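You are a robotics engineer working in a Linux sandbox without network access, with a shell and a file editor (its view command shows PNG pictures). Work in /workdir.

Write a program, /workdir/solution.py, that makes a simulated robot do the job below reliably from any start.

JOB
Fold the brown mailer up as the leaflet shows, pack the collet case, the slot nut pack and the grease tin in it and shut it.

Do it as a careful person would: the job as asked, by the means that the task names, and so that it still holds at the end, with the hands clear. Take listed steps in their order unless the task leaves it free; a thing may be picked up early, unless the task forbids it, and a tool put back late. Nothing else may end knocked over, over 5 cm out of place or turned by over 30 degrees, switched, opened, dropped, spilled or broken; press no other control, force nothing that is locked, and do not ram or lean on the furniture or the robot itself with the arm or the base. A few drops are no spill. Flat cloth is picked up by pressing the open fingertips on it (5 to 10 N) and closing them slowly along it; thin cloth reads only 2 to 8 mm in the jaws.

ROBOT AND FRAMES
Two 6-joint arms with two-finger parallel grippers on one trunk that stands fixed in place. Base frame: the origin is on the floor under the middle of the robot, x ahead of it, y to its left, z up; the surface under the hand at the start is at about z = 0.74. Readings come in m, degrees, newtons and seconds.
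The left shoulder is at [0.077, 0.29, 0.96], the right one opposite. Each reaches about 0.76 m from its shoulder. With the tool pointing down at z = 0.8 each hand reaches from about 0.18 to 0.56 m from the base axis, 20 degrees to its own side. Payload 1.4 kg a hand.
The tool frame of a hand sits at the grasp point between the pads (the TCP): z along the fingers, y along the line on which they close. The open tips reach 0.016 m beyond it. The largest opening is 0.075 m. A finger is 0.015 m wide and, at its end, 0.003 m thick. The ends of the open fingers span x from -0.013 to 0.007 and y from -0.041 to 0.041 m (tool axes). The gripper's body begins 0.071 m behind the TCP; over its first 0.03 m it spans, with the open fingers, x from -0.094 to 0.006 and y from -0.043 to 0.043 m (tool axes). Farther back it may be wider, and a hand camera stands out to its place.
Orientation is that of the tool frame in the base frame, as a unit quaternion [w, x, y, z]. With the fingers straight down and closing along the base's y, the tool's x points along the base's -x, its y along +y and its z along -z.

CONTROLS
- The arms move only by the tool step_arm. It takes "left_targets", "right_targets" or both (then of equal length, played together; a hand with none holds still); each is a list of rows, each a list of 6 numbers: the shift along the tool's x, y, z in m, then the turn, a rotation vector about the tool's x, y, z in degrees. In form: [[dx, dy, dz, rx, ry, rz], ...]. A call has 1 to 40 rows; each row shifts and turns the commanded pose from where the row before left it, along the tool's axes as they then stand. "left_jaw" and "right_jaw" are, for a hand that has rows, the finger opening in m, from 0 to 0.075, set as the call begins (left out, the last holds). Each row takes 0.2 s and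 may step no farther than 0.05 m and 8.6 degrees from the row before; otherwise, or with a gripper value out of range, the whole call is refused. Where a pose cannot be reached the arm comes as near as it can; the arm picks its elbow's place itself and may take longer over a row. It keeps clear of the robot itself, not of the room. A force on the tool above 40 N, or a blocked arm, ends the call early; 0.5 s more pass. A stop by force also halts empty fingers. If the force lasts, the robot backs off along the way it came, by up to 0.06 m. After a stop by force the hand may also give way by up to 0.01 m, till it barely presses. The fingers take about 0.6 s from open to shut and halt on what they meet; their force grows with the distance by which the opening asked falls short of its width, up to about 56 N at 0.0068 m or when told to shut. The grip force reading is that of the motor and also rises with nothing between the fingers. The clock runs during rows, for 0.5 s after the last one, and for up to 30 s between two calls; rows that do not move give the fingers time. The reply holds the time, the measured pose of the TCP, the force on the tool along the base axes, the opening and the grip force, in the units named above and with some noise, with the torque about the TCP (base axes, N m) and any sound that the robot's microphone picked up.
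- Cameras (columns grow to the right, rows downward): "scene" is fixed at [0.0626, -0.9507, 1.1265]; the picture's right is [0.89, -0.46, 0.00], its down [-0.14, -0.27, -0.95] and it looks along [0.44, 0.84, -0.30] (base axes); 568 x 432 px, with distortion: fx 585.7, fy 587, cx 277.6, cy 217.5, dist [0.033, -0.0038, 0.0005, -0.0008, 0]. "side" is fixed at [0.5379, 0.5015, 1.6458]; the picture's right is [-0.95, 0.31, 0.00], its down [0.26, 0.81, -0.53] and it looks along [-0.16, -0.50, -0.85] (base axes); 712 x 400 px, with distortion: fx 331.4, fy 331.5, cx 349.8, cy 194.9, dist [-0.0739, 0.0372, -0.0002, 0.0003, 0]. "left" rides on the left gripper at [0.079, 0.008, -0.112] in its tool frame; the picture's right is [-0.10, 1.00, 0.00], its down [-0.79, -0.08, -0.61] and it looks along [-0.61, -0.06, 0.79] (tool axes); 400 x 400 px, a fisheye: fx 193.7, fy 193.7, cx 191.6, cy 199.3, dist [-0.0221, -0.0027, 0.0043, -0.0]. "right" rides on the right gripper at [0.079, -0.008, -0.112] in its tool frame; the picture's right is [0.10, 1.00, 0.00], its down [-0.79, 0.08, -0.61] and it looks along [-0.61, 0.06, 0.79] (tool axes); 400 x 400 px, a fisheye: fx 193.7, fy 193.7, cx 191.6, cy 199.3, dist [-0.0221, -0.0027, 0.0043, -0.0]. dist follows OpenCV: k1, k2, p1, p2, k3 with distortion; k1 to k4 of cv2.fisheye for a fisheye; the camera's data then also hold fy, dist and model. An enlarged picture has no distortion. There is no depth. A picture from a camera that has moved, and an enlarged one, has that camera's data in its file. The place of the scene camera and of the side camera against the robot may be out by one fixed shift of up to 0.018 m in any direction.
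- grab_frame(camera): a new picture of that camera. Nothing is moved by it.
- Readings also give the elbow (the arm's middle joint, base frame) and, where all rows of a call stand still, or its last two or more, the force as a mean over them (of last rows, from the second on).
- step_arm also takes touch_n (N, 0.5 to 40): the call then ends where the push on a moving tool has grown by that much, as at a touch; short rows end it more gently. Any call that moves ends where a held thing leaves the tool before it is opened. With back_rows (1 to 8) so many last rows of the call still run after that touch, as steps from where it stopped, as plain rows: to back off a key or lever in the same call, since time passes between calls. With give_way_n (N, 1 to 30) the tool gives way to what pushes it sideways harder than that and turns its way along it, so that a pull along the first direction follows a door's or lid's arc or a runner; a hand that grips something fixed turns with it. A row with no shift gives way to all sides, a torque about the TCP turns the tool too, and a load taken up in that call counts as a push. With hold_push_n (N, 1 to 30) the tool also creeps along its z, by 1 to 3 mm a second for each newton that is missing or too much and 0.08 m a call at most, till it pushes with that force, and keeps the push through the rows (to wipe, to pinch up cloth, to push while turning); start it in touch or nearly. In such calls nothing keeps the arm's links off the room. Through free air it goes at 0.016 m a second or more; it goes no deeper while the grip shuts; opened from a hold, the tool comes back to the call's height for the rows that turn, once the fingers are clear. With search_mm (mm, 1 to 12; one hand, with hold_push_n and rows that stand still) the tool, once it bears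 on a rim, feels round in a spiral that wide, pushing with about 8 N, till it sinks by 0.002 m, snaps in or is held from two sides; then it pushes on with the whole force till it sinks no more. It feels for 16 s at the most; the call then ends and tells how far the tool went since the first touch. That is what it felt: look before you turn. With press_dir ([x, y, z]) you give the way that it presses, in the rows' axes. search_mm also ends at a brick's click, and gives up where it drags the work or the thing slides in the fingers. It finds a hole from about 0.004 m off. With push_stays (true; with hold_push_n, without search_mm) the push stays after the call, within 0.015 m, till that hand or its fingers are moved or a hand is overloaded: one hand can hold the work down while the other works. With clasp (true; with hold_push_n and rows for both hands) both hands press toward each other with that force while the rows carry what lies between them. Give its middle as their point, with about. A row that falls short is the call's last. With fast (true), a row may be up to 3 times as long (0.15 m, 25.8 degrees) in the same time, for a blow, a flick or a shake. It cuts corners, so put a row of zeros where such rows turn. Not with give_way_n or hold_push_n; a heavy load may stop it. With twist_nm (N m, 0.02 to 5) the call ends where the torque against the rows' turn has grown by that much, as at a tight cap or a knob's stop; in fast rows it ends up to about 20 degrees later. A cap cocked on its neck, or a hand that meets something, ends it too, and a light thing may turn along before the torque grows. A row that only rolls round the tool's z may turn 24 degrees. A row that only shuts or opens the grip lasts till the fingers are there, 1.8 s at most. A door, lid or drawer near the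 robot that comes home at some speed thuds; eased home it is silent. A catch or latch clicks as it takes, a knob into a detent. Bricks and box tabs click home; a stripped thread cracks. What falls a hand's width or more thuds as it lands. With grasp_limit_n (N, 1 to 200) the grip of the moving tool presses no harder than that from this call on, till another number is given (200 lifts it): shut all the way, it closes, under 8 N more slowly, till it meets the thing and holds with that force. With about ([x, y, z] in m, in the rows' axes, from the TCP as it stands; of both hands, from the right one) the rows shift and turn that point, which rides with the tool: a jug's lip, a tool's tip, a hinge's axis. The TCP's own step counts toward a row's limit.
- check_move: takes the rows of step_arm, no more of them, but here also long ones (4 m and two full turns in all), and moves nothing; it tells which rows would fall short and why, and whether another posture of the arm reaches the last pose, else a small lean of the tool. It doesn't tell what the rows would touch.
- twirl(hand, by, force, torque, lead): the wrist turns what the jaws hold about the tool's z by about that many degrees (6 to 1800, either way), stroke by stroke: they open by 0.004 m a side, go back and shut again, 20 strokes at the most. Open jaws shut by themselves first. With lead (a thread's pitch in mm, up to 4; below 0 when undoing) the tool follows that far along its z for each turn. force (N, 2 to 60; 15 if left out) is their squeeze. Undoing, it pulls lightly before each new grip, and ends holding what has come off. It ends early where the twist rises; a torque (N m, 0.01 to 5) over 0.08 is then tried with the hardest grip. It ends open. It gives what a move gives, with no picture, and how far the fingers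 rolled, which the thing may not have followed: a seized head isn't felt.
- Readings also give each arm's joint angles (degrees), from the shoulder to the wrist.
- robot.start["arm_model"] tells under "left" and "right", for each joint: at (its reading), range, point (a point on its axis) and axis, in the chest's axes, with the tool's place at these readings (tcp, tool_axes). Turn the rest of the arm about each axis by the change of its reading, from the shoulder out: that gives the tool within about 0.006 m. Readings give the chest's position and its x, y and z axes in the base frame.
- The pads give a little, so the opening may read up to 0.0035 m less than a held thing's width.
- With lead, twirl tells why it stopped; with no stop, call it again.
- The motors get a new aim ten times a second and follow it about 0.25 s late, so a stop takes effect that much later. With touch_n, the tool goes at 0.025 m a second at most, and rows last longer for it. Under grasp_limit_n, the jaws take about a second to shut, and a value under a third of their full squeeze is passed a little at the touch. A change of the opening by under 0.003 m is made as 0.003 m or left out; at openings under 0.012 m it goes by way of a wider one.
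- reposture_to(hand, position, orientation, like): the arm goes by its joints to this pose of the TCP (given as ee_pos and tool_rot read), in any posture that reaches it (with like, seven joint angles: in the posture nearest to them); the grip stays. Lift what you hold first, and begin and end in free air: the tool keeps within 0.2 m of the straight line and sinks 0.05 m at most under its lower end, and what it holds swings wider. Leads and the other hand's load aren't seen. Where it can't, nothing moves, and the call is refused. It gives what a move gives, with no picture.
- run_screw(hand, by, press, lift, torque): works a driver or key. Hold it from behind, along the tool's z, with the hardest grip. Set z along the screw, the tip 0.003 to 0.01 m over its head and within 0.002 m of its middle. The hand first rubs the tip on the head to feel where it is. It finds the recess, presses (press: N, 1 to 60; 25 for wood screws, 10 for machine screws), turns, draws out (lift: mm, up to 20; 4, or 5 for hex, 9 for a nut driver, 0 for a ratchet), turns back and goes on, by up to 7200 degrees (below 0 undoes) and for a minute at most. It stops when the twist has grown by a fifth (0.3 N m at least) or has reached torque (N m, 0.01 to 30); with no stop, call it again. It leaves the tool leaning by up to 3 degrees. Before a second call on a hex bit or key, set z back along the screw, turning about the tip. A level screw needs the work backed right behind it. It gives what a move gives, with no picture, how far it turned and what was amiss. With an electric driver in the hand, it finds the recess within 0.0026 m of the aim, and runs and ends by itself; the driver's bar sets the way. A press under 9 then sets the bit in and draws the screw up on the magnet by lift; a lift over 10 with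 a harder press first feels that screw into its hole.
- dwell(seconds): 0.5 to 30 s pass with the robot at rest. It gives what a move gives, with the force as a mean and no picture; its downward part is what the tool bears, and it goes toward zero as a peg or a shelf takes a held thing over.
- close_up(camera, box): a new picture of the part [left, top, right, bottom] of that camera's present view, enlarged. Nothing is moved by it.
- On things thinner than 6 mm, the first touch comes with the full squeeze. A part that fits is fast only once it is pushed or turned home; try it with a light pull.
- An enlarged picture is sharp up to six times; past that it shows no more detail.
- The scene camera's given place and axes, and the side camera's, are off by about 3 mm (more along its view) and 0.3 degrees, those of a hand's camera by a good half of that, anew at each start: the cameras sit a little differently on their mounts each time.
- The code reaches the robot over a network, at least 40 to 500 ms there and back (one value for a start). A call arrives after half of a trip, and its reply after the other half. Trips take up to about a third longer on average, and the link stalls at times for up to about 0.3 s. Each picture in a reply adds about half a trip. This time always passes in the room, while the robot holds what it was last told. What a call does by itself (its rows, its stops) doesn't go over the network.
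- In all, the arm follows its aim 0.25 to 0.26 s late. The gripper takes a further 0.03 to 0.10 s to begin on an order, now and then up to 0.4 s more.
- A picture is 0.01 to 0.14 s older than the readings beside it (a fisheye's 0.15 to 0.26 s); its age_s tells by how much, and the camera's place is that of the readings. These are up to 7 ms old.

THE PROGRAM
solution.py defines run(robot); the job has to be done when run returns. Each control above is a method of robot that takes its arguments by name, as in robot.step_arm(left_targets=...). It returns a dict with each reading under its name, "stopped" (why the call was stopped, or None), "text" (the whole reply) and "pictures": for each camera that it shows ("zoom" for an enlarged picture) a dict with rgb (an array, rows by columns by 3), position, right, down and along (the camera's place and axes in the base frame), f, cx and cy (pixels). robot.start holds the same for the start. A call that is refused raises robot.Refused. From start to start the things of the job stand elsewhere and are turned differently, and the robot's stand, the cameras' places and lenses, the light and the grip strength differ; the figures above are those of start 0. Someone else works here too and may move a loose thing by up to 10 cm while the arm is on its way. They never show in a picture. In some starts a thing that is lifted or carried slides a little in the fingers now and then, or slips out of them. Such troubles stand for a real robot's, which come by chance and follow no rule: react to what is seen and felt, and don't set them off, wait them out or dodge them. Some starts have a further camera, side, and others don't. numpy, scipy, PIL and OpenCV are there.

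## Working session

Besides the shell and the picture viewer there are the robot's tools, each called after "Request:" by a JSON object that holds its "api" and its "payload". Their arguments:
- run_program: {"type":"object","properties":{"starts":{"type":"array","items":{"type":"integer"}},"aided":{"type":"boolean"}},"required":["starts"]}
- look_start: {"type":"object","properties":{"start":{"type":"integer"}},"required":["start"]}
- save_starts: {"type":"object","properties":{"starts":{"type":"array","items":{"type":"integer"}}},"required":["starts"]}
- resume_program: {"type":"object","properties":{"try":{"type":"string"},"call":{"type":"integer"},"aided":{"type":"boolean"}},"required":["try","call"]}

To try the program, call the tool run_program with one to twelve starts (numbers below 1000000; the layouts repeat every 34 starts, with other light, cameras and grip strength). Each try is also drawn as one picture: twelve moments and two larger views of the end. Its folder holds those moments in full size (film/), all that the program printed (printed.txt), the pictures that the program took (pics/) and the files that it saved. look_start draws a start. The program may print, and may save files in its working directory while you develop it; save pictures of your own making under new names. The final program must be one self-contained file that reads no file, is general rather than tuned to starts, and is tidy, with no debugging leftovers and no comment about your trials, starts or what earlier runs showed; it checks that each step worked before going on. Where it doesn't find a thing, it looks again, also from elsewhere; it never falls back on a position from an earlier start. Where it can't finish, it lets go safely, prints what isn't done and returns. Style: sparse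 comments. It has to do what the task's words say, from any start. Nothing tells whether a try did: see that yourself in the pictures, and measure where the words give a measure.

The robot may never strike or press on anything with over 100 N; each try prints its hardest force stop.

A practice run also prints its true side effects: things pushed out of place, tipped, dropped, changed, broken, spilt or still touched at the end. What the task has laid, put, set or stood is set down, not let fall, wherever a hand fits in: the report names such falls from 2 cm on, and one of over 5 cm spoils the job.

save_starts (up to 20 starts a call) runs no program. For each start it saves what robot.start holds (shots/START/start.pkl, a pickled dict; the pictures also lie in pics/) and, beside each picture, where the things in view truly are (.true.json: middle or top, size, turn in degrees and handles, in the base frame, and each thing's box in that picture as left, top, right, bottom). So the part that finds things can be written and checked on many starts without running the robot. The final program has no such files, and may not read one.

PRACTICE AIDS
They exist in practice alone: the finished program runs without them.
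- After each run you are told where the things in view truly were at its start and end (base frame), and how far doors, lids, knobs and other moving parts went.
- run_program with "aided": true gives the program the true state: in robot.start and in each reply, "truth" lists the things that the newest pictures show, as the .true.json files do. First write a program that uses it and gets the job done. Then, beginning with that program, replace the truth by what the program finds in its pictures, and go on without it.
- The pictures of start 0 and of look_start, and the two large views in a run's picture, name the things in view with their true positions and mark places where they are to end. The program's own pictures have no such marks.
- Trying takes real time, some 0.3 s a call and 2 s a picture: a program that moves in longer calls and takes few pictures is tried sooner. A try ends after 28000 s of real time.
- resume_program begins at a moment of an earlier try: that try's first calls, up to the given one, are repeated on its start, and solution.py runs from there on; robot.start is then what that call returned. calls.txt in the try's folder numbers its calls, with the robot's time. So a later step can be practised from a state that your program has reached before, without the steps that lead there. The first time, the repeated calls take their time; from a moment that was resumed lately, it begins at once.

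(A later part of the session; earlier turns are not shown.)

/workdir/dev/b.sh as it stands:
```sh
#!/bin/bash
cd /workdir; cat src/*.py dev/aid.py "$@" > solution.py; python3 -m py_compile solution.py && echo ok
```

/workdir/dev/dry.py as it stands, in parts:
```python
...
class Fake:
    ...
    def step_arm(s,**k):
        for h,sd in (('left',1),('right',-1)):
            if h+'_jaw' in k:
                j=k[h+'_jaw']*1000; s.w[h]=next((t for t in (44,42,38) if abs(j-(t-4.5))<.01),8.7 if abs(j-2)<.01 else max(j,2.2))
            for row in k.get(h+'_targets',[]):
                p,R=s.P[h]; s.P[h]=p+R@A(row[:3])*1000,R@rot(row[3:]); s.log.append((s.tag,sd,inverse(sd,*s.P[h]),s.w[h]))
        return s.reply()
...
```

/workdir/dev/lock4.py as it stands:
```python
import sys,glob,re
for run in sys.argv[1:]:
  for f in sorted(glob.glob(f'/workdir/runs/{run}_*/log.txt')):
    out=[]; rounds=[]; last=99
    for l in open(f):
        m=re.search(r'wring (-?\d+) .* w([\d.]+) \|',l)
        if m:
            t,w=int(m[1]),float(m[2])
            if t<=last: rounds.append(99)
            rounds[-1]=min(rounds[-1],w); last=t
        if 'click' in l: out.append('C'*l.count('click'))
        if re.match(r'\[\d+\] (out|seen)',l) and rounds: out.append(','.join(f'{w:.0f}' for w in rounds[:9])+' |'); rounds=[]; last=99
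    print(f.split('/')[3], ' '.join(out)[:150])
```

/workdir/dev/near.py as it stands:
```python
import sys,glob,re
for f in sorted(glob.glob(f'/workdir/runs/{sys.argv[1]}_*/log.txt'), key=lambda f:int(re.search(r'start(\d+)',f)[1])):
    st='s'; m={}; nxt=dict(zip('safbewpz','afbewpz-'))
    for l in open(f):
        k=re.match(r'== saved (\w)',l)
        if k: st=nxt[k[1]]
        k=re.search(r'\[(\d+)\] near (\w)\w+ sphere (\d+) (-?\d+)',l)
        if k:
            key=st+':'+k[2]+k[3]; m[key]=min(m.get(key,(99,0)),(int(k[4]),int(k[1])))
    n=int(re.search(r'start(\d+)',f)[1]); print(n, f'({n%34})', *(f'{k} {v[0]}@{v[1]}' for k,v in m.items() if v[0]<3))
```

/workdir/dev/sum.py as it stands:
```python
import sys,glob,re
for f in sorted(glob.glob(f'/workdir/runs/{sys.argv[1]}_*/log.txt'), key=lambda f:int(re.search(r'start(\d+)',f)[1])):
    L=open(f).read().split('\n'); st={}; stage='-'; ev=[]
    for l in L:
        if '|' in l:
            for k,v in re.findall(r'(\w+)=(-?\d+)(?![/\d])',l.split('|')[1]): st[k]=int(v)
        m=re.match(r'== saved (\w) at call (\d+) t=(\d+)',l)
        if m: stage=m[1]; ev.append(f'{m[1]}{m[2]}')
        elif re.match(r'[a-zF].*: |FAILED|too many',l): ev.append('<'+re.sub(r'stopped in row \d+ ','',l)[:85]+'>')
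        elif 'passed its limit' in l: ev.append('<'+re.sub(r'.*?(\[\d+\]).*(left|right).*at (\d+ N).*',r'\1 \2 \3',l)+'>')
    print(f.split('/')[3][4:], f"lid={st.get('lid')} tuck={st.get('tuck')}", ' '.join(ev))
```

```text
truly, at the start (base frame, m): brown mailer middle [0.466, 0.046, 0.741], turned -156.0 degrees; collet case middle [0.487, -0.252, 0.75], turned -88.0 degrees; brown mailer inside top [0.468, 0.043, 0.743], turned -156.0 degrees; slot nut pack middle [0.407, -0.246, 0.751], turned 85.0 degrees; grease tin middle [0.347, 0.173, 0.749], turned 97.0 degrees; brown mailer right lid wing middle [0.439, -0.141, 0.741], turned to 0.0 degrees (shut 90.0, open 0.0); brown mailer front wall middle [0.434, 0.12, 0.741], turned to 0.0 degrees (shut 90.0, open 0.0); brown mailer right back ear middle [0.395, -0.072, 0.741], turned to 0.0 degrees (shut 90.0, open 0.0); brown mailer right front ear middle [0.33, 0.073, 0.741], turned to -0.0 degrees (shut 90.0, open 0.0); brown mailer right inner wall middle [0.302, -0.026, 0.741], turned to 0.0 degrees (shut 90.0, open 0.0); brown mailer right wall top middle [0.329, -0.014, 0.741], turned to 0.0 degrees (shut 90.0, open 0.0); brown mailer right outer wall middle [0.356, -0.002, 0.741], turned to -0.0 degrees (shut 90.0, open 0.0); brown mailer left front ear middle [0.538, 0.165, 0.741], turned to -0.0 degrees (shut 90.0, open 0.0); brown mailer lid middle [0.531, -0.099, 0.741], turned to -0.0 degrees (shut 90.0, open 0.0); brown mailer back wall middle [0.499, -0.027, 0.741], turned to -0.0 degrees (shut 90.0, open 0.0); brown mailer tuck flap middle [0.561, -0.168, 0.741], turned to -0.0 degrees (shut 90.0, open 0.0)
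truly, at the end (base frame, m): brown mailer middle [0.393, 0.016, 0.741], turned -90.0 degrees; collet case middle [0.389, -0.036, 0.753], turned -180.0 degrees; brown mailer inside top [0.397, 0.016, 0.743], turned -90.0 degrees; slot nut pack middle [0.384, 0.062, 0.754], turned 0.0 degrees; grease tin middle [0.385, 0.019, 0.752], turned 102.0 degrees; brown mailer left wall top middle [0.394, 0.106, 0.795], turned to 79.6 degrees (shut 90.0, open 0.0); brown mailer left front ear middle [0.363, 0.107, 0.767], turned to 89.5 degrees (shut 90.0, open 0.0); brown mailer left outer wall middle [0.394, 0.11, 0.768], turned to 89.6 degrees (shut 90.0, open 0.0); brown mailer left inner wall middle [0.394, 0.103, 0.77], turned to 99.5 degrees (shut 90.0, open 0.0); brown mailer left lid wing middle [0.394, 0.099, 0.773], turned to 88.8 degrees (shut 90.0, open 0.0); brown mailer left back ear middle [0.424, 0.106, 0.766], turned to 89.5 degrees (shut 90.0, open 0.0); brown mailer right wall top middle [0.393, -0.074, 0.795], turned to 84.0 degrees (shut 90.0, open 0.0); brown mailer right front ear middle [0.362, -0.074, 0.767], turned to 89.5 degrees (shut 90.0, open 0.0); brown mailer right outer wall middle [0.393, -0.077, 0.768], turned to 89.5 degrees (shut 90.0, open 0.0); brown mailer right inner wall middle [0.393, -0.07, 0.769], turned to 95.2 degrees (shut 90.0, open 0.0); brown mailer right lid wing middle [0.393, -0.066, 0.773], turned to 88.8 degrees (shut 90.0, open 0.0)
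truly, parts that move: brown mailer right lid wing turns from 90 (shut) to 0 (open) degrees: 0 at the start, 0 to 90.8 on the way, 88.8 at the end; brown mailer front wall turns from 90 (shut) to 0 (open) degrees: 0 at the start, -0.1 to 139.2 on the way, 89.1 at the end; brown mailer right back ear turns from 90 (shut) to 0 (open) degrees: 0 at the start, -1.1 to 132.2 on the way, 89.5 at the end; brown mailer right front ear turns from 90 (shut) to 0 (open) degrees: -0 at the start, -9.3 to 138.2 on the way, 89.5 at the end; brown mailer right inner wall turns from 90 (shut) to 0 (open) degrees: 0 at the start, 0 to 116.2 on the way, 95.2 at the end; brown mailer right wall top turns from 90 (shut) to 0 (open) degrees: 0 at the start, 0 to 85.5 on the way, 84 at the end; brown mailer right outer wall turns from 90 (shut) to 0 (open) degrees: -0 at the start, -0.1 to 90.5 on the way, 89.5 at the end; brown mailer left front ear turns from 90 (shut) to 0 (open) degrees: -0 at the start, -5 to 141.7 on the way, 89.5 at the end
[821] off | 393,16 y-90.5 t0 
[825] seen [388.5  19.2 -90.1] err [-4.5  3.2  0.2] lid=91/83 topR=84/80 innerR=95/99
== saved z at call 825 t=931

start 289: the program ran to its end; ended at 877 s after 753 calls; force stops 0; side effects: none; picture: runs/156_start289/film.png
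truly, at the start (base frame, m): brown mailer middle [0.412, 0.118, 0.741], turned -18.0 degrees; collet case middle [0.312, -0.294, 0.75], turned -72.0 degrees; brown mailer inside top [0.414, 0.122, 0.743], turned -18.0 degrees; slot nut pack middle [0.395, -0.338, 0.751], turned -36.0 degrees; grease tin middle [0.286, 0.376, 0.749], turned -42.0 degrees; brown mailer left back ear middle [0.329, 0.228, 0.741], turned to 0.0 degrees (shut 90.0, open 0.0); brown mailer left outer wall middle [0.298, 0.155, 0.741], turned to -0.0 degrees (shut 90.0, open 0.0); brown mailer left wall top middle [0.27, 0.164, 0.741], turned to 0.0 degrees (shut 90.0, open 0.0); brown mailer back wall middle [0.437, 0.195, 0.741], turned to -0.0 degrees (shut 90.0, open 0.0); brown mailer left inner wall middle [0.242, 0.173, 0.741], turned to 0.0 degrees (shut 90.0, open 0.0); brown mailer left lid wing middle [0.366, 0.302, 0.741], turned to 0.0 degrees (shut 90.0, open 0.0); brown mailer left front ear middle [0.28, 0.078, 0.741], turned to -0.0 degrees (shut 90.0, open 0.0); brown mailer lid middle [0.462, 0.27, 0.741], turned to -0.0 degrees (shut 90.0, open 0.0); brown mailer front wall middle [0.388, 0.042, 0.741], turned to 0.0 degrees (shut 90.0, open 0.0); brown mailer right front ear middle [0.496, 0.008, 0.741], turned to -0.0 degrees (shut 90.0, open 0.0); brown mailer tuck flap middle [0.485, 0.341, 0.741], turned to -0.0 degrees (shut 90.0, open 0.0)
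truly, at the end (base frame, m): brown mailer middle [0.39, 0.037, 0.741], turned -87.0 degrees; collet case middle [0.392, -0.016, 0.753], turned 5.0 degrees; brown mailer inside top [0.394, 0.037, 0.743], turned -87.0 degrees; slot nut pack middle [0.384, 0.091, 0.754], turned 1.0 degrees; grease tin middle [0.381, 0.039, 0.752], turned 21.0 degrees; brown mailer left wall top middle [0.385, 0.127, 0.795], turned to 81.1 degrees (shut 90.0, open 0.0); brown mailer left front ear middle [0.354, 0.125, 0.767], turned to 89.5 degrees (shut 90.0, open 0.0); brown mailer left outer wall middle [0.385, 0.13, 0.768], turned to 89.5 degrees (shut 90.0, open 0.0); brown mailer left inner wall middle [0.385, 0.123, 0.77], turned to 98.1 degrees (shut 90.0, open 0.0); brown mailer left lid wing middle [0.386, 0.119, 0.773], turned to 88.8 degrees (shut 90.0, open 0.0); brown mailer left back ear middle [0.415, 0.128, 0.766], turned to 89.5 degrees (shut 90.0, open 0.0); brown mailer right wall top middle [0.396, -0.053, 0.795], turned to 90.0 degrees (shut 90.0, open 0.0); brown mailer right front ear middle [0.365, -0.055, 0.767], turned to 89.5 degrees (shut 90.0, open 0.0); leaflet middle [0.595, -0.462, 0.873], turned -89.0 degrees; brown mailer right outer wall middle [0.396, -0.057, 0.768], turned to 89.5 degrees (shut 90.0, open 0.0); brown mailer right inner wall middle [0.396, -0.05, 0.768], turned to 89.2 degrees (shut 90.0, open 0.0)
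truly, parts that move: brown mailer left back ear turns from 90 (shut) to 0 (open) degrees: 0 at the start, -4.4 to 132.2 on the way, 89.5 at the end; brown mailer left outer wall turns from 90 (shut) to 0 (open) degrees: -0 at the start, -3.5 to 90.7 on the way, 89.5 at the end; brown mailer left wall top turns from 90 (shut) to 0 (open) degrees: 0 at the start, 0 to 98.6 on the way, 81.1 at the end; brown mailer back wall turns from 90 (shut) to 0 (open) degrees: -0 at the start, -0 to 91.5 on the way, 91.4 at the end; brown mailer left inner wall turns from 90 (shut) to 0 (open) degrees: 0 at the start, 0 to 103.1 on the way, 98.1 at the end; brown mailer left lid wing turns from 90 (shut) to 0 (open) degrees: 0 at the start, -6.2 to 90.8 on the way, 88.8 at the end; brown mailer left front ear turns from 90 (shut) to 0 (open) degrees: -0 at the start, -6.5 to 142.7 on the way, 89.5 at the end; brown mailer lid turns from 90 (shut) to 0 (open) degrees: -0 at the start, -1.3 to 91.1 on the way, 91.1 at the end
[741] off | 390,37 y-86.9 t0 
[745] seen [391.   31.2 -87.1] err [ 1.  -5.8 -0.5] lid=91/83 topR=90/80 innerR=89/99
== saved z at call 745 t=870

start 290: the program ran to its end; ended at 1165 s after 962 calls; force stops 1, the hardest at 40 N; side effects: none; picture: runs/156_start290/film.png
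truly, at the start (base frame, m): brown mailer middle [0.427, 0.1, 0.741], turned -114.0 degrees; collet case middle [0.368, -0.299, 0.75], turned 88.0 degrees; brown mailer inside top [0.431, 0.098, 0.743], turned -114.0 degrees; slot nut pack middle [0.328, -0.196, 0.751], turned -115.0 degrees; grease tin middle [0.41, 0.361, 0.749], turned 11.0 degrees; brown mailer front wall middle [0.354, 0.132, 0.741], turned to 0.0 degrees (shut 90.0, open 0.0); brown mailer right inner wall middle [0.354, -0.064, 0.741], turned to 0.0 degrees (shut 90.0, open 0.0); brown mailer left front ear middle [0.401, 0.235, 0.741], turned to -0.0 degrees (shut 90.0, open 0.0); brown mailer right front ear middle [0.309, 0.028, 0.741], turned to -0.0 degrees (shut 90.0, open 0.0); brown mailer right wall top middle [0.366, -0.037, 0.741], turned to 0.0 degrees (shut 90.0, open 0.0); brown mailer right outer wall middle [0.378, -0.01, 0.741], turned to -0.0 degrees (shut 90.0, open 0.0); brown mailer left outer wall middle [0.476, 0.209, 0.741], turned to -0.0 degrees (shut 90.0, open 0.0); brown mailer left wall top middle [0.488, 0.236, 0.741], turned to 0.0 degrees (shut 90.0, open 0.0); brown mailer right back ear middle [0.453, -0.036, 0.741], turned to 0.0 degrees (shut 90.0, open 0.0); brown mailer back wall middle [0.501, 0.067, 0.741], turned to -0.0 degrees (shut 90.0, open 0.0); brown mailer left inner wall middle [0.5, 0.263, 0.741], turned to 0.0 degrees (shut 90.0, open 0.0)
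truly, at the end (base frame, m): brown mailer middle [0.411, 0.038, 0.741], turned -90.0 degrees; collet case middle [0.406, -0.015, 0.753], turned 0.0 degrees; brown mailer inside top [0.415, 0.038, 0.743], turned -90.0 degrees; slot nut pack middle [0.403, 0.092, 0.754], turned 175.0 degrees; grease tin middle [0.397, 0.041, 0.752], turned 11.0 degrees; brown mailer left wall top middle [0.41, 0.128, 0.795], turned to 81.7 degrees (shut 90.0, open 0.0); brown mailer left front ear middle [0.379, 0.128, 0.767], turned to 89.5 degrees (shut 90.0, open 0.0); brown mailer left outer wall middle [0.41, 0.131, 0.768], turned to 89.5 degrees (shut 90.0, open 0.0); brown mailer left inner wall middle [0.41, 0.124, 0.769], turned to 97.5 degrees (shut 90.0, open 0.0); brown mailer left lid wing middle [0.41, 0.12, 0.773], turned to 88.8 degrees (shut 90.0, open 0.0); leaflet middle [0.588, -0.371, 0.873], turned -80.0 degrees; brown mailer left back ear middle [0.44, 0.128, 0.766], turned to 89.5 degrees (shut 90.0, open 0.0); brown mailer right wall top middle [0.411, -0.052, 0.795], turned to 87.1 degrees (shut 90.0, open 0.0); brown mailer right front ear middle [0.38, -0.052, 0.767], turned to 89.5 degrees (shut 90.0, open 0.0); brown mailer right outer wall middle [0.411, -0.056, 0.768], turned to 89.5 degrees (shut 90.0, open 0.0); brown mailer lid middle [0.411, 0.038, 0.792], turned to 91.1 degrees (shut 90.0, open 0.0)
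truly, parts that move: brown mailer front wall turns from 90 (shut) to 0 (open) degrees: 0 at the start, 0 to 139.2 on the way, 89 at the end; brown mailer right inner wall turns from 90 (shut) to 0 (open) degrees: 0 at the start, -0.1 to 115.4 on the way, 92.2 at the end; brown mailer left front ear turns from 90 (shut) to 0 (open) degrees: -0 at the start, -5.3 to 148.3 on the way, 89.5 at the end; brown mailer right front ear turns from 90 (shut) to 0 (open) degrees: -0 at the start, -9.4 to 145.7 on the way, 89.5 at the end; brown mailer right wall top turns from 90 (shut) to 0 (open) degrees: 0 at the start, 0 to 88.8 on the way, 87.1 at the end; brown mailer right outer wall turns from 90 (shut) to 0 (open) degrees: -0 at the start, -0 to 90.5 on the way, 89.5 at the end; brown mailer left outer wall turns from 90 (shut) to 0 (open) degrees: -0 at the start, -4.9 to 90.5 on the way, 89.5 at the end; brown mailer left wall top turns from 90 (shut) to 0 (open) degrees: 0 at the start, -0.5 to 98.8 on the way, 81.7 at the end
[950] off | 411,38 y-89.5 t0 
[954] seen [401.2  35.4 -90.2] err [-9.8 -2.6 -0.5] lid=91/84 topR=87/77 innerR=92/100
== saved z at call 954 t=1158

start 310: the program ran to its end; ended at 1389 s after 1131 calls; force stops 1, the hardest at 40 N; side effects: none; picture: runs/156_start310/film.png
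truly, at the start (base frame, m): brown mailer middle [0.405, 0.03, 0.741], turned 28.0 degrees; collet case middle [0.373, -0.226, 0.75], turned 2.0 degrees; brown mailer inside top [0.403, 0.033, 0.743], turned 28.0 degrees; slot nut pack middle [0.225, -0.219, 0.751], turned 157.0 degrees; grease tin middle [0.266, 0.38, 0.749], turned -174.0 degrees; brown mailer lid middle [0.33, 0.171, 0.741], turned to -0.0 degrees (shut 90.0, open 0.0); brown mailer left lid wing middle [0.24, 0.124, 0.741], turned to 0.0 degrees (shut 90.0, open 0.0); brown mailer tuck flap middle [0.294, 0.237, 0.741], turned to -0.0 degrees (shut 90.0, open 0.0); brown mailer back wall middle [0.367, 0.101, 0.741], turned to -0.0 degrees (shut 90.0, open 0.0); brown mailer left back ear middle [0.267, 0.046, 0.741], turned to 0.0 degrees (shut 90.0, open 0.0); brown mailer right lid wing middle [0.418, 0.219, 0.741], turned to 0.0 degrees (shut 90.0, open 0.0); brown mailer left inner wall middle [0.246, -0.054, 0.741], turned to 0.0 degrees (shut 90.0, open 0.0); brown mailer left wall top middle [0.272, -0.041, 0.741], turned to 0.0 degrees (shut 90.0, open 0.0); brown mailer left front ear middle [0.342, -0.093, 0.741], turned to -0.0 degrees (shut 90.0, open 0.0); brown mailer left outer wall middle [0.299, -0.027, 0.741], turned to -0.0 degrees (shut 90.0, open 0.0); brown mailer right back ear middle [0.467, 0.153, 0.741], turned to 0.0 degrees (shut 90.0, open 0.0)
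truly, at the end (base frame, m): brown mailer middle [0.409, 0.045, 0.741], turned -91.0 degrees; collet case middle [0.401, -0.005, 0.753], turned -1.0 degrees; slot nut pack middle [0.403, 0.091, 0.754], turned 179.0 degrees; grease tin middle [0.39, 0.049, 0.752], turned 58.0 degrees; brown mailer left wall top middle [0.411, 0.136, 0.795], turned to 83.8 degrees (shut 90.0, open 0.0); leaflet middle [0.505, -0.482, 0.873], turned -90.0 degrees; brown mailer left front ear middle [0.38, 0.136, 0.767], turned to 89.5 degrees (shut 90.0, open 0.0); brown mailer left outer wall middle [0.411, 0.139, 0.768], turned to 89.5 degrees (shut 90.0, open 0.0); brown mailer left inner wall middle [0.411, 0.132, 0.769], turned to 95.4 degrees (shut 90.0, open 0.0); brown mailer left lid wing middle [0.411, 0.128, 0.773], turned to 88.8 degrees (shut 90.0, open 0.0); brown mailer left back ear middle [0.441, 0.135, 0.766], turned to 89.5 degrees (shut 90.0, open 0.0); brown mailer lid middle [0.409, 0.045, 0.792], turned to 91.1 degrees (shut 90.0, open 0.0); brown mailer front wall middle [0.354, 0.047, 0.768], turned to 89.1 degrees (shut 90.0, open 0.0); brown mailer tuck flap middle [0.357, 0.046, 0.767], turned to 88.4 degrees (shut 90.0, open 0.0); brown mailer right wall top middle [0.407, -0.045, 0.795], turned to 87.8 degrees (shut 90.0, open 0.0); brown mailer right outer wall middle [0.407, -0.048, 0.768], turned to 89.5 degrees (shut 90.0, open 0.0)
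truly, parts that move: brown mailer lid turns from 90 (shut) to 0 (open) degrees: -0 at the start, -1.6 to 91.1 on the way, 91.1 at the end; brown mailer left lid wing turns from 90 (shut) to 0 (open) degrees: 0 at the start, -6.3 to 91.2 on the way, 88.8 at the end; brown mailer tuck flap turns from 90 (shut) to 0 (open) degrees: -0 at the start, -0 to 117.7 on the way, 88.4 at the end; brown mailer back wall turns from 90 (shut) to 0 (open) degrees: -0 at the start, -0 to 91.5 on the way, 91.4 at the end; brown mailer left back ear turns from 90 (shut) to 0 (open) degrees: 0 at the start, -3.9 to 132.9 on the way, 89.5 at the end; brown mailer right lid wing turns from 90 (shut) to 0 (open) degrees: 0 at the start, 0 to 89.8 on the way, 88.8 at the end; brown mailer left inner wall turns from 90 (shut) to 0 (open) degrees: 0 at the start, -0.4 to 106.3 on the way, 95.4 at the end; brown mailer left wall top turns from 90 (shut) to 0 (open) degrees: 0 at the start, -0.5 to 98.7 on the way, 83.8 at the end
[1119] off | 409,45 y-91.2 t0 
[1123] seen [395.1  51.1 -90.2] err [-13.9   6.1   1.1] lid=91/84 topL=84/78 innerL=95/100 topR=88/79 innerR=91/100
== saved z at call 1123 t=1382
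```

```bash
cd /workdir && python3 dev/sum.py 156 | cut -c1-520; python3 dev/lock4.py 156; grep -h "text:" runs/156_*/log.txt | grep -v "heard: click, click" | cut -c1-170; python3 dev/near.py 156 | tail -14; cp -r src tmp/src_156
```

```text
start272 lid=91 tuck=88 s61 a153 f202 b267 e351 w583 p714 z798
start275 lid=91 tuck=88 s64 <bringing the mailer into place: the right hand is not where it was sent> a180 f231 b292 e411 w623 p748 z844
start281 lid=91 tuck=88 s61 a137 f186 b247 e329 w535 p660 z748
start282 lid=91 tuck=88 s61 <bringing the mailer into place: the left hand is not where it was sent> a227 <[264] right 40 N> <raising the front wall: (right hand): the force on the tool passed its limit at 40 N > f282 b349 e431 w643 p775 z865
start283 lid=91 tuck=88 s64 <bringing the mailer into place: a finger slips off the edge> <picking up the grease tin: the grease tin is not in the hand> <bringing the mailer into place: a finger slips off the edge> <bringing the mailer into place: a finger slips off the edge> a264 <[297] right 40 N> <raising the front wall: (right hand): the force on the tool passed its limit at 40 N > f315 b378 e497 w717 p846 z936
start284 lid=91 tuck=88 s64 <picking up the collet case: (right hand): the held thing left the tool; the commanded> a154 f205 b270 e352 w550 <picking up the collet case: (right hand): the held thing left the tool; the commanded> p707 z797
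start286 lid=91 tuck=88 s67 <picking up the slot nut pack: the slot nut pack is not in the hand> <bringing the mailer into place: the slot nut pack is out of reach> <bringing the mailer into place: the slot nut pack is out of reach> <bringing the mailer into place: the slot nut pack is out of reach> <bringing the mailer into place: the slot nut pack is out of reach> <bringing the mailer into place: the slot nut pack is out of reach> a223 f270 b333 e415 w643 <carrying the slot nut pack: (right hand): the held thing 
start287 lid=91 tuck=88 s58 <bringing the mailer into place: a finger slips off the edge> <bringing the mailer into place: a finger slips off the edge> <bringing the mailer into place: the left arm cannot reach> a212 f261 b326 e406 <[604] left 40 N> w644 p771 z865
start288 lid=91 tuck=88 s64 a182 f227 b290 e372 w612 p737 z825
start289 lid=91 tuck=88 s61 a99 f152 b217 e297 w521 p653 z745
start290 lid=91 tuck=88 s64 a146 <[179] right 40 N> <raising the front wall: (right hand): the force on the tool passed its limit at 40 N > f197 b274 e411 w695 <carrying the slot nut pack: (right hand): the held thing left the tool; the commanded> p862 z954
start310 lid=91 tuck=88 s61 <bringing the mailer into place: a finger slips off the edge> <bringing the mailer into place: the left hand is not where it was sent> <bringing the mailer into place: a finger slips off the edge> a281 <[316] right 40 N> <raising the front wall: (right hand): the force on the tool passed its limit at 40 N > f334 b401 e565 w827 p1029 z1123
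156_start272 CC 9,9 | CC 12 |
156_start275 CC 9,9 | CC 10 |
156_start281 CC 8,9 | CC 9 |
156_start282 CC 9 | CC 10,9 |
156_start283 CC 9 | CC 9 |
156_start284 CC 8,9 | CC 10 |
156_start286 CC 9,9 | CC 10 |
156_start287 CC 8,9 | CC 19,9 |
156_start288 CC 8,8,9 | CC 19,10 |
156_start289 CC 8,9 | CC 19,8 |
156_start290 CC 8,8,8,15 | CC 10 |
156_start310 CC 9,9 | CC 12 |
272 (0)
275 (3)
281 (9)
282 (10)
283 (11)
284 (12)
286 (14) a:r13 -11@205 a:r9 1@211
287 (15)
288 (16)
289 (17)
290 (18)
310 (4) b:l13 -18@343
```

```bash
cd /workdir && sed -n '1,/saved a/p' runs/156_start286/log.txt | cut -c1-200; for s in 282 283 290 310; do grep -B7 -A1 "right hand): the force" runs/156_start$s/log.txt | head -8 | cut -c1-170; echo; done
```

```text
[67] good [1, 1, 1, 1, 1, 1, 1, 1, 1, 1, 1, 1, 1, 1, 1, 1, 1, 1, 1, 1, 1, 1, 1] | 471,86 y-106.0 t0 
[67] seen [ 463.9   95.2 -104.4] err [-7.1  9.2  1.7] 
stations [384.  35. -90.] [384.5  30.5 -90. ] [392.   33.6 -90. ]
== saved s at call 67 t=74
[72] slot n [ 566.5 -121.5] err [ 1.5 12.5] 2
picking up the slot nut pack: the slot nut pack is not in the hand
[89] slot n [ 648.  -123.5] err [-3.  14.5] 4
bringing the mailer into place: the slot nut pack is out of reach
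[101] seen [ 464.9   95.1 -104.4] err [-6.1  9.1  1.7] 
[106] collet [ 409.5 -235. ] err [2.5 7. ] 1
[129] collet [ 395.  -329.5] err [4.  7.5] 2
[133] seen [ 464.7   95.6 -104.2] err [-6.3  9.6  1.8] 
[141] span -7 z -2.8 -1.1 | 471,87 y-105.9 t0 
[143] span -8 z -2.1 -1.2 | 456,75 y-103.4 t0 
[153] drag [[-204, 0], [204, 0]] [3, 3] [ 464.7   95.6 -104.2] -> [384.  35. -90.] | 387,28 y-92.1 t0 
[157] seen [383.8  34.5 -90.4] err [-3.2  6.5  1.8] 
bringing the mailer into place: the slot nut pack is out of reach
[167] seen [383.5  34.6 -90.5] err [-3.5  6.6  1.6] 
bringing the mailer into place: the slot nut pack is out of reach
[177] seen [383.   34.5 -90.4] err [-4.   6.5  1.7] 
bringing the mailer into place: the slot nut pack is out of reach
[187] seen [383.1  34.6 -90.5] err [-3.9  6.6  1.7] 
bringing the mailer into place: the slot nut pack is out of reach
[197] seen [383.1  34.9 -90.5] err [-3.9  6.9  1.7] 
[202] slot n [ 648.  -125.5] err [-3.  12.5] -86
  [203] near right sphere 13 -2
  [205] near right sphere 13 -11
  [209] near right sphere 13 -8
  [211] near right sphere 9 1
[219] slot n [ 423. -469.] err [9. 8.] 89
[223] seen [383.7  34.4 -90.5] err [-3.3  6.4  1.7] 
== saved a at call 223 t=211
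[233] hold -30 15 14 at [-32  10  -1] F [  1   0 -14] w0.0 | 391,33 y-91.1 t0 
[241] prised 23 r47/50 at [-133  -76   19] F [4 0 0] w74.9 | 391,33 y-91.0 t0 feL=24
[243] prised 38 r47/50 at [-127  -76   29] F [3 1 1] w74.9 | 391,33 y-91.0 t0 feL=38
[245] let go | 391,33 y-91.0 t0 feL=16
[257] shut at [-107  -78   15] F [ 2 -1  0] w2.3 | 391,33 y-91.2 t0 feL=37
[259] over at [-114  -38   11] F [ 1  4 -3] w2.3 | 396,33 y-92.2 t0 front=139 feL=-5 feR=-9 beR=1
[262] back at [-115  -48   17] F [ 2 -1  3] w2.3 | 397,33 y-92.2 t1 front=85 feL=-2 feR=-1
  [264] stopped: stopped in row 1 (right hand): the force on the tool passed its limit at 40 N (the readings are from after the

[270] hold -30 15 14 at [-33  11  -2] F [  1   1 -16] w0.0 | 390,40 y-90.0 t0 
[278] prised 26 r46/50 at [-131  -76   20] F [2 1 0] w75.0 | 390,40 y-90.0 t0 feL=26
[280] prised 43 r47/50 at [-124  -76   32] F [2 1 0] w75.0 | 390,40 y-90.0 t0 feL=42
[282] let go | 390,40 y-90.0 t0 feL=18
[290] shut at [-109  -79   16] F [3 0 0] w2.0 | 390,40 y-89.8 t0 feL=37
[292] over at [-115  -39   11] F [ 1  5 -2] w2.1 | 395,39 y-90.5 t0 front=140 feL=-5 feR=-10 beR=1
[295] back at [-116  -50   17] F [ 2 -1  3] w2.0 | 395,39 y-90.6 t1 front=86 feL=-2 feR=-1
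  [297] stopped: stopped in row 1 (right hand): the force on the tool passed its limit at 40 N (the readings are from after the

[152] hold -30 15 14 at [-33  11  -2] F [ -1  -1 -14] w0.0 | 388,77 y-89.2 t0 
[160] prised 25 r48/50 at [-133  -77   20] F [4 0 0] w75.0 | 388,77 y-89.3 t0 feL=25
[162] prised 41 r48/50 at [-126  -77   32] F [ 4  1 -2] w75.0 | 388,77 y-89.2 t0 feL=41
[164] let go | 388,77 y-89.2 t0 feL=16
[172] shut at [-107  -82   14] F [1 0 0] w2.0 | 388,77 y-89.2 t0 feL=37
[174] over at [-113  -38   13] F [ 3  3 -4] w2.2 | 391,76 y-90.2 t0 front=139 feL=-5 feR=-9 beR=1
[177] back at [-113  -52   18] F [-1 -3  3] w2.0 | 391,76 y-90.2 t0 front=85 feL=-1 feR=-1
  [179] stopped: stopped in row 1 (right hand): the force on the tool passed its limit at 40 N (the readings are from after the

[287] hold -30 15 14 at [-34  13  -2] F [  1   2 -16] w0.0 | 386,30 y-91.2 t0 
[295] prised 22 r47/50 at [-134  -77   17] F [4 1 0] w74.9 | 386,30 y-91.2 t0 feL=22
[297] prised 39 r47/50 at [-127  -77   29] F [3 1 0] w74.9 | 386,30 y-91.2 t0 feL=39
[299] let go | 386,30 y-91.2 t0 feL=15
[309] shut at [-106  -79   14] F [2 0 0] w2.1 | 386,30 y-91.2 t0 feL=37
[311] over at [-113  -44   11] F [ 1  6 -3] w2.3 | 387,30 y-90.8 t0 front=139 feL=-4 feR=-9 beR=1
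[314] back at [-113  -55   16] F [-1 -2  4] w2.1 | 387,30 y-91.0 t0 front=86 feL=0 feR=-1
  [316] stopped: stopped in row 1 (right hand): the force on the tool passed its limit at 40 N (the readings are from after the
```

```bash
cd /workdir && cat > dev/x1.py <<'EOF'
def run(robot):
    show = lambda r: _print(r.get('stopped'), r['left_wrist_force'], r['right_wrist_force'], r['left_width'], r['left_gripper_force'], r['right_ee_pos'])
    show(robot.start)
    im = robot.grab_frame(camera='scene')['pictures']['scene']['rgb']; cv2.imwrite('a.png', im[..., ::-1])
    im = robot.grab_frame(camera='right')['pictures']['right']['rgb']; cv2.imwrite('b.png', im[..., ::-1])
    for jaw in (.008, .014, .02, .03):
        show(robot.step_arm(left_targets=[[0] * 6] * 3, left_jaw=jaw))
EOF
dev/b.sh dev/x1.py; grep -A1 "^  \[264\] stopped" runs/156_start282/log.txt | head -3; sed -n '259,266p' runs/156_start282/calls.txt
```

```text
ok
  [264] stopped: stopped in row 1 (right hand): the force on the tool passed its limit at 40 N (the readings are from after the
raising the front wall: stopped in row 1 (right hand): the force on the tool passed its limit at 40 N (the readings are from after the stop); the commanded pose is now the measured one
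259 336.2 s step_arm
260 353.1 s dwell
261 353.5 s check_move
262 357.6 s step_arm
263 357.9 s check_move
264 359.9 s step_arm
265 360.3 s check_move
266 362.0 s step_arm
```

Request:
{"api": "resume_program", "payload": {"try": "156_start282", "call": 262, "aided": true}}

```text
start 282: the program ran to its end; ended at 365 s after 6 calls; force stops 0; side effects: mailer is still touched; picture: runs/157_start282/film.png
truly, at the start (base frame, m): brown mailer middle [0.462, 0.123, 0.741], turned 64.0 degrees; collet case middle [0.329, -0.218, 0.75], turned -178.0 degrees; brown mailer inside top [0.458, 0.125, 0.743], turned 64.0 degrees; slot nut pack middle [0.427, -0.278, 0.751], turned 33.0 degrees; grease tin middle [0.36, 0.404, 0.749], turned 18.0 degrees; brown mailer lid middle [0.318, 0.192, 0.741], turned to -0.0 degrees (shut 90.0, open 0.0); brown mailer back wall middle [0.389, 0.158, 0.741], turned to -0.0 degrees (shut 90.0, open 0.0); brown mailer left inner wall middle [0.384, -0.038, 0.741], turned to 0.0 degrees (shut 90.0, open 0.0); brown mailer right lid wing middle [0.361, 0.284, 0.741], turned to 0.0 degrees (shut 90.0, open 0.0); brown mailer tuck flap middle [0.25, 0.225, 0.741], turned to -0.0 degrees (shut 90.0, open 0.0); brown mailer left wall top middle [0.396, -0.012, 0.741], turned to 0.0 degrees (shut 90.0, open 0.0); brown mailer left lid wing middle [0.273, 0.102, 0.741], turned to 0.0 degrees (shut 90.0, open 0.0); brown mailer right back ear middle [0.44, 0.259, 0.741], turned to 0.0 degrees (shut 90.0, open 0.0); brown mailer left back ear middle [0.341, 0.055, 0.741], turned to 0.0 degrees (shut 90.0, open 0.0); brown mailer left outer wall middle [0.409, 0.015, 0.741], turned to -0.0 degrees (shut 90.0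, open 0.0); brown mailer right outer wall middle [0.514, 0.231, 0.741], turned to -0.0 degrees (shut 90.0, open 0.0)
truly, at the end (base frame, m): brown mailer middle [0.396, 0.032, 0.741], turned -92.0 degrees; collet case middle [0.257, -0.25, 0.75], turned -111.0 degrees; brown mailer inside top [0.4, 0.032, 0.743], turned -92.0 degrees; slot nut pack middle [0.333, -0.352, 0.751], turned -4.0 degrees; grease tin middle [0.36, 0.404, 0.749], turned 18.0 degrees; brown mailer left front ear middle [0.343, 0.148, 0.766], turned to 1.6 degrees (shut 90.0, open 0.0); brown mailer left outer wall middle [0.401, 0.152, 0.742], turned to 0.2 degrees (shut 90.0, open 0.0); brown mailer left wall top middle [0.402, 0.182, 0.742], turned to -0.2 degrees (shut 90.0, open 0.0); brown mailer front wall middle [0.338, 0.035, 0.767], turned to 80.2 degrees (shut 90.0, open 0.0); brown mailer back wall middle [0.477, 0.029, 0.742], turned to 0.1 degrees (shut 90.0, open 0.0); brown mailer right outer wall middle [0.392, -0.087, 0.742], turned to 0.8 degrees (shut 90.0, open 0.0); brown mailer left inner wall middle [0.403, 0.211, 0.742], turned to -0.1 degrees (shut 90.0, open 0.0); brown mailer right front ear middle [0.333, -0.079, 0.766], turned to -1.1 degrees (shut 90.0, open 0.0); brown mailer right back ear middle [0.471, -0.084, 0.742], turned to 1.4 degrees (shut 90.0, open 0.0); brown mailer right wall top middle [0.391, -0.117, 0.742], turned to 0.4 degrees (shut 90.0, open 0.0); brown mailer right inner wall middle [0.39, -0.147, 0.743], turned to 0.0 degrees (shut 90.0, open 0.0)
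truly, parts that move: brown mailer lid turns from 90 (shut) to 0 (open) degrees: -0 at the start, -0.1 to 0.1 on the way, -0 at the end; brown mailer back wall turns from 90 (shut) to 0 (open) degrees: -0 at the start, -0.1 to 0.1 on the way, 0.1 at the end; brown mailer left inner wall turns from 90 (shut) to 0 (open) degrees: 0 at the start, -0.1 to 0.1 on the way, -0.1 at the end; brown mailer right lid wing turns from 90 (shut) to 0 (open) degrees: 0 at the start, 0 to 0.8 on the way, 0.8 at the end; brown mailer tuck flap turns from 90 (shut) to 0 (open) degrees: -0 at the start, -0 to 0.4 on the way, 0.4 at the end; brown mailer left wall top turns from 90 (shut) to 0 (open) degrees: 0 at the start, -0.2 to 0.2 on the way, -0.2 at the end; brown mailer left lid wing turns from 90 (shut) to 0 (open) degrees: 0 at the start, 0 to 0.7 on the way, 0.3 at the end; brown mailer right back ear turns from 90 (shut) to 0 (open) degrees: 0 at the start, 0 to 1.4 on the way, 1.4 at the end
None [1.9, 1.9, -2.8] [-2.1, -2.0, 18.4] 0.0023 55.3 [0.4006, -0.0095, 0.7571]
None [0.8, -0.4, -0.7] [0.5, 0.0, 12.5] 0.0084 0.1 [0.4002, -0.0102, 0.7562]
None [1.5, 0.4, -1.5] [0.1, 0.2, 13.7] 0.0141 0.2 [0.4002, -0.0102, 0.7562]
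None [1.4, 0.1, -0.9] [-1.2, 0.2, 14.5] 0.0201 0.3 [0.4002, -0.0102, 0.7562]
None [0.9, 1.0, -0.2] [-1.3, -0.7, 14.3] 0.0304 0.1 [0.4002, -0.0102, 0.7562]
```

```bash
cd /workdir && cat dev/off.py; sed -n '/^class Bench/,$p' src/d_vision.py
```

```text
exec(open('/workdir/dev/v2.py').read())
def tell(*a, **k): pass
class FakeRig(Rig):
    def __init__(s): pass
def job_from(run, tag):
    d = pickle.load(open(f'/workdir/runs/{run}/state_{tag}.pkl', 'rb'))
    class R0: start = pickle.load(open('/workdir/shots/9/start.pkl', 'rb'))
    job = Closer(R0)
    for o, v in zip([*job.arms, *job.things], d['arms'] + d['things']): o.__dict__.update(v)
    job.bench = Bench.__new__(Bench); job.bench.__dict__.update(d['bench']); job.__dict__.update(d['rest']); job.locate(job.state); job.choose_stations()
    return job
class Bench:
    """The table's edges, the wall behind it, and the leaflet that leans back on its stand."""
    SHEET = A([(150 * up, y, 260 * up) for up in np.linspace(0, 1, 30) for y in np.linspace(-420, 0, 42)])
    FACING = A([-.866, 0, .5])

    def __init__(self, views):
        mat = plan_view(views, [view.mat for view in views]) > .3 + .1 * len(views)
        x, y, _ = GRID[cv2.morphologyEx(mat.astype('u1'), cv2.MORPH_OPEN, np.ones((5, 5))) > 0].T
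        if len(x) < 2000:
            raise Trouble('the table is not in sight')
        self.near, self.wall = np.percentile(x, (.3, 99.7))
        self.right, self.left = np.percentile(y, (.1, 99.8))
        paper = [view.colours['white'] + .4 * view.card - view.green for view in views]

        def score(place):
            sheet, normal, total = self.SHEET @ Rz(place[2]).T + (*place[:2], 0), Rz(place[2]) @ self.FACING, 0
            for view, image in zip(views, paper):
                rays = sheet - view.eye
                total += view.sample(image, view.pixels(sheet)) @ (abs(rays @ normal) / (np.linalg.norm(rays, axis=1) + 30) ** 3)
            return total

        first = max(((self.wall - depth, y, 0) for depth in (280, 220) for y in range(-450, 100, 60)), key=score)
        place = climb(score, first, (24, 24, 8))[0]
        self.corner, self.axes = A([*place[:2], 0]), Rz(place[2])

    def off_leaflet(self, points):
        points = (points - self.corner) @ self.axes
        outside = A([points @ self.FACING, abs(points[..., 1] + 210) - 210, points[..., 2] - 265])
        return np.linalg.norm(np.maximum(outside, 0), axis=0) + np.minimum(outside.max(0), 0)

    def room(self, points):
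        """Distance of each point from the leaflet, the wall, and the door frame past the table's left end."""
        depth, short = self.wall - points[..., 0], self.left + 45 - points[..., 1]
        door = np.hypot(np.maximum(depth - 120, 0), np.maximum(short, 0))
        return np.minimum.reduce([self.off_leaflet(points), depth, door])

    def on_table(self, points, margin=0):
        x, y = points[..., 0], points[..., 1]
        return (x > self.near + margin) & (x < self.wall - margin) & (y < self.left - margin) & (y > self.right + margin)


class Thing:
    """One of the things to pack: its looks, where it lies, and its berth in the mailer."""

    def __init__(self, name, colour, size, berth, tilt):
        self.name, self.colour, self.size, self.berth, self.tilt = name, colour, A(size, float), berth, tilt
        self.round = size[0] == size[1]
        self.radius = size[0] / 2 if self.round else np.hypot(*size[:2]) / 2
        self.place, self.yaw = None, 0.
        outline = [(cos(a), sin(a)) for a in range(0, 360, 20)] if self.round else [(1, 1), (-1, 1), (-1, -1), (1, -1)]
        self.corners = A([(x / 2, y / 2, z) for z in (1, .66 * self.round) for x, y in outline]) * self.size

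    def name_sides(self, by_ends):
        """The jaws close across its second size: make that its width, or its length to take it by its ends."""
        if (self.size[1] > self.size[0]) != by_ends:
            self.size, self.corners, self.yaw = self.size[[1, 0, 2]], self.corners[:, [1, 0, 2]], self.yaw + 90

    def points(self):
        top = self.corners[:len(self.corners) // 2]
        return np.linspace(top, np.roll(top, 1, 0), 1 if self.round else 6).reshape(-1, 3) * (1, 1, .7) @ Rz(self.yaw).T + self.place

    def outline(self, view, x, y, yaw, scale=1.):
        return cv2.convexHull(view.pixels(self.corners * (scale, scale, 1) @ Rz(yaw).T + (x, y, 0)).astype('f4'))[:, 0]

    def search(self, views, allowed):
        """Roughly where its colour shows as a patch of its own size, if anywhere."""
        def share(image, width):
            return cv2.blur(image, (width // CELL, width // CELL))

        def seen(images):
            return plan_view(views, images, self.size[2])

        bright = seen([view.green | view.card | np.any(list(view.colours.values()), 0) for view in views]) + .3
        own, blue = (seen([view.colours[colour] for view in views]) / bright for colour in (self.colour, 'blue'))
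        score = share(own, 45) - share(own, 105) - (self.colour != 'blue') * 3 * share(blue, 55)
        score[~allowed] = 0
        return GRID.reshape(-1, 3)[score.argmax()] if score.max() > .07 else None

    def refine(self, views, allowed, near):
        """Fit its outline near a place; False if it is not there."""
        if near is None:
            return False
        images = [np.any(list(view.colours.values()), 0) + 1. * view.colours[self.colour] - 2 * (view.mat | view.card) for view in views]

        def score(x):
            return sum(view.overlap(image, [self.outline(view, *x)]) for view, image in zip(views, images))

        turns = (0,) if self.round else (0, 45, 90, 135)
        x, best = max((climb(score, (*near[:2], self.yaw + turn), (8, 8, 0 if self.round else 16), 5) for turn in turns), key=lambda fit: fit[1])
        own, around = (sum(v.overlap(v.colours[self.colour], [self.outline(v, *x, scale)]) for v in views) for scale in (1, 1.7))
        other = sum(v.overlap(v.mat | v.card, [self.outline(v, *x)]) for v in views)
        if own < 20 or own < 1.5 * other or around > 1.7 * own or not allowed[tuple(cells(A([*x[:2], 0])))]:
            return False
        self.place, self.yaw = A([*x[:2], 0]), x[2]
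        return True
```

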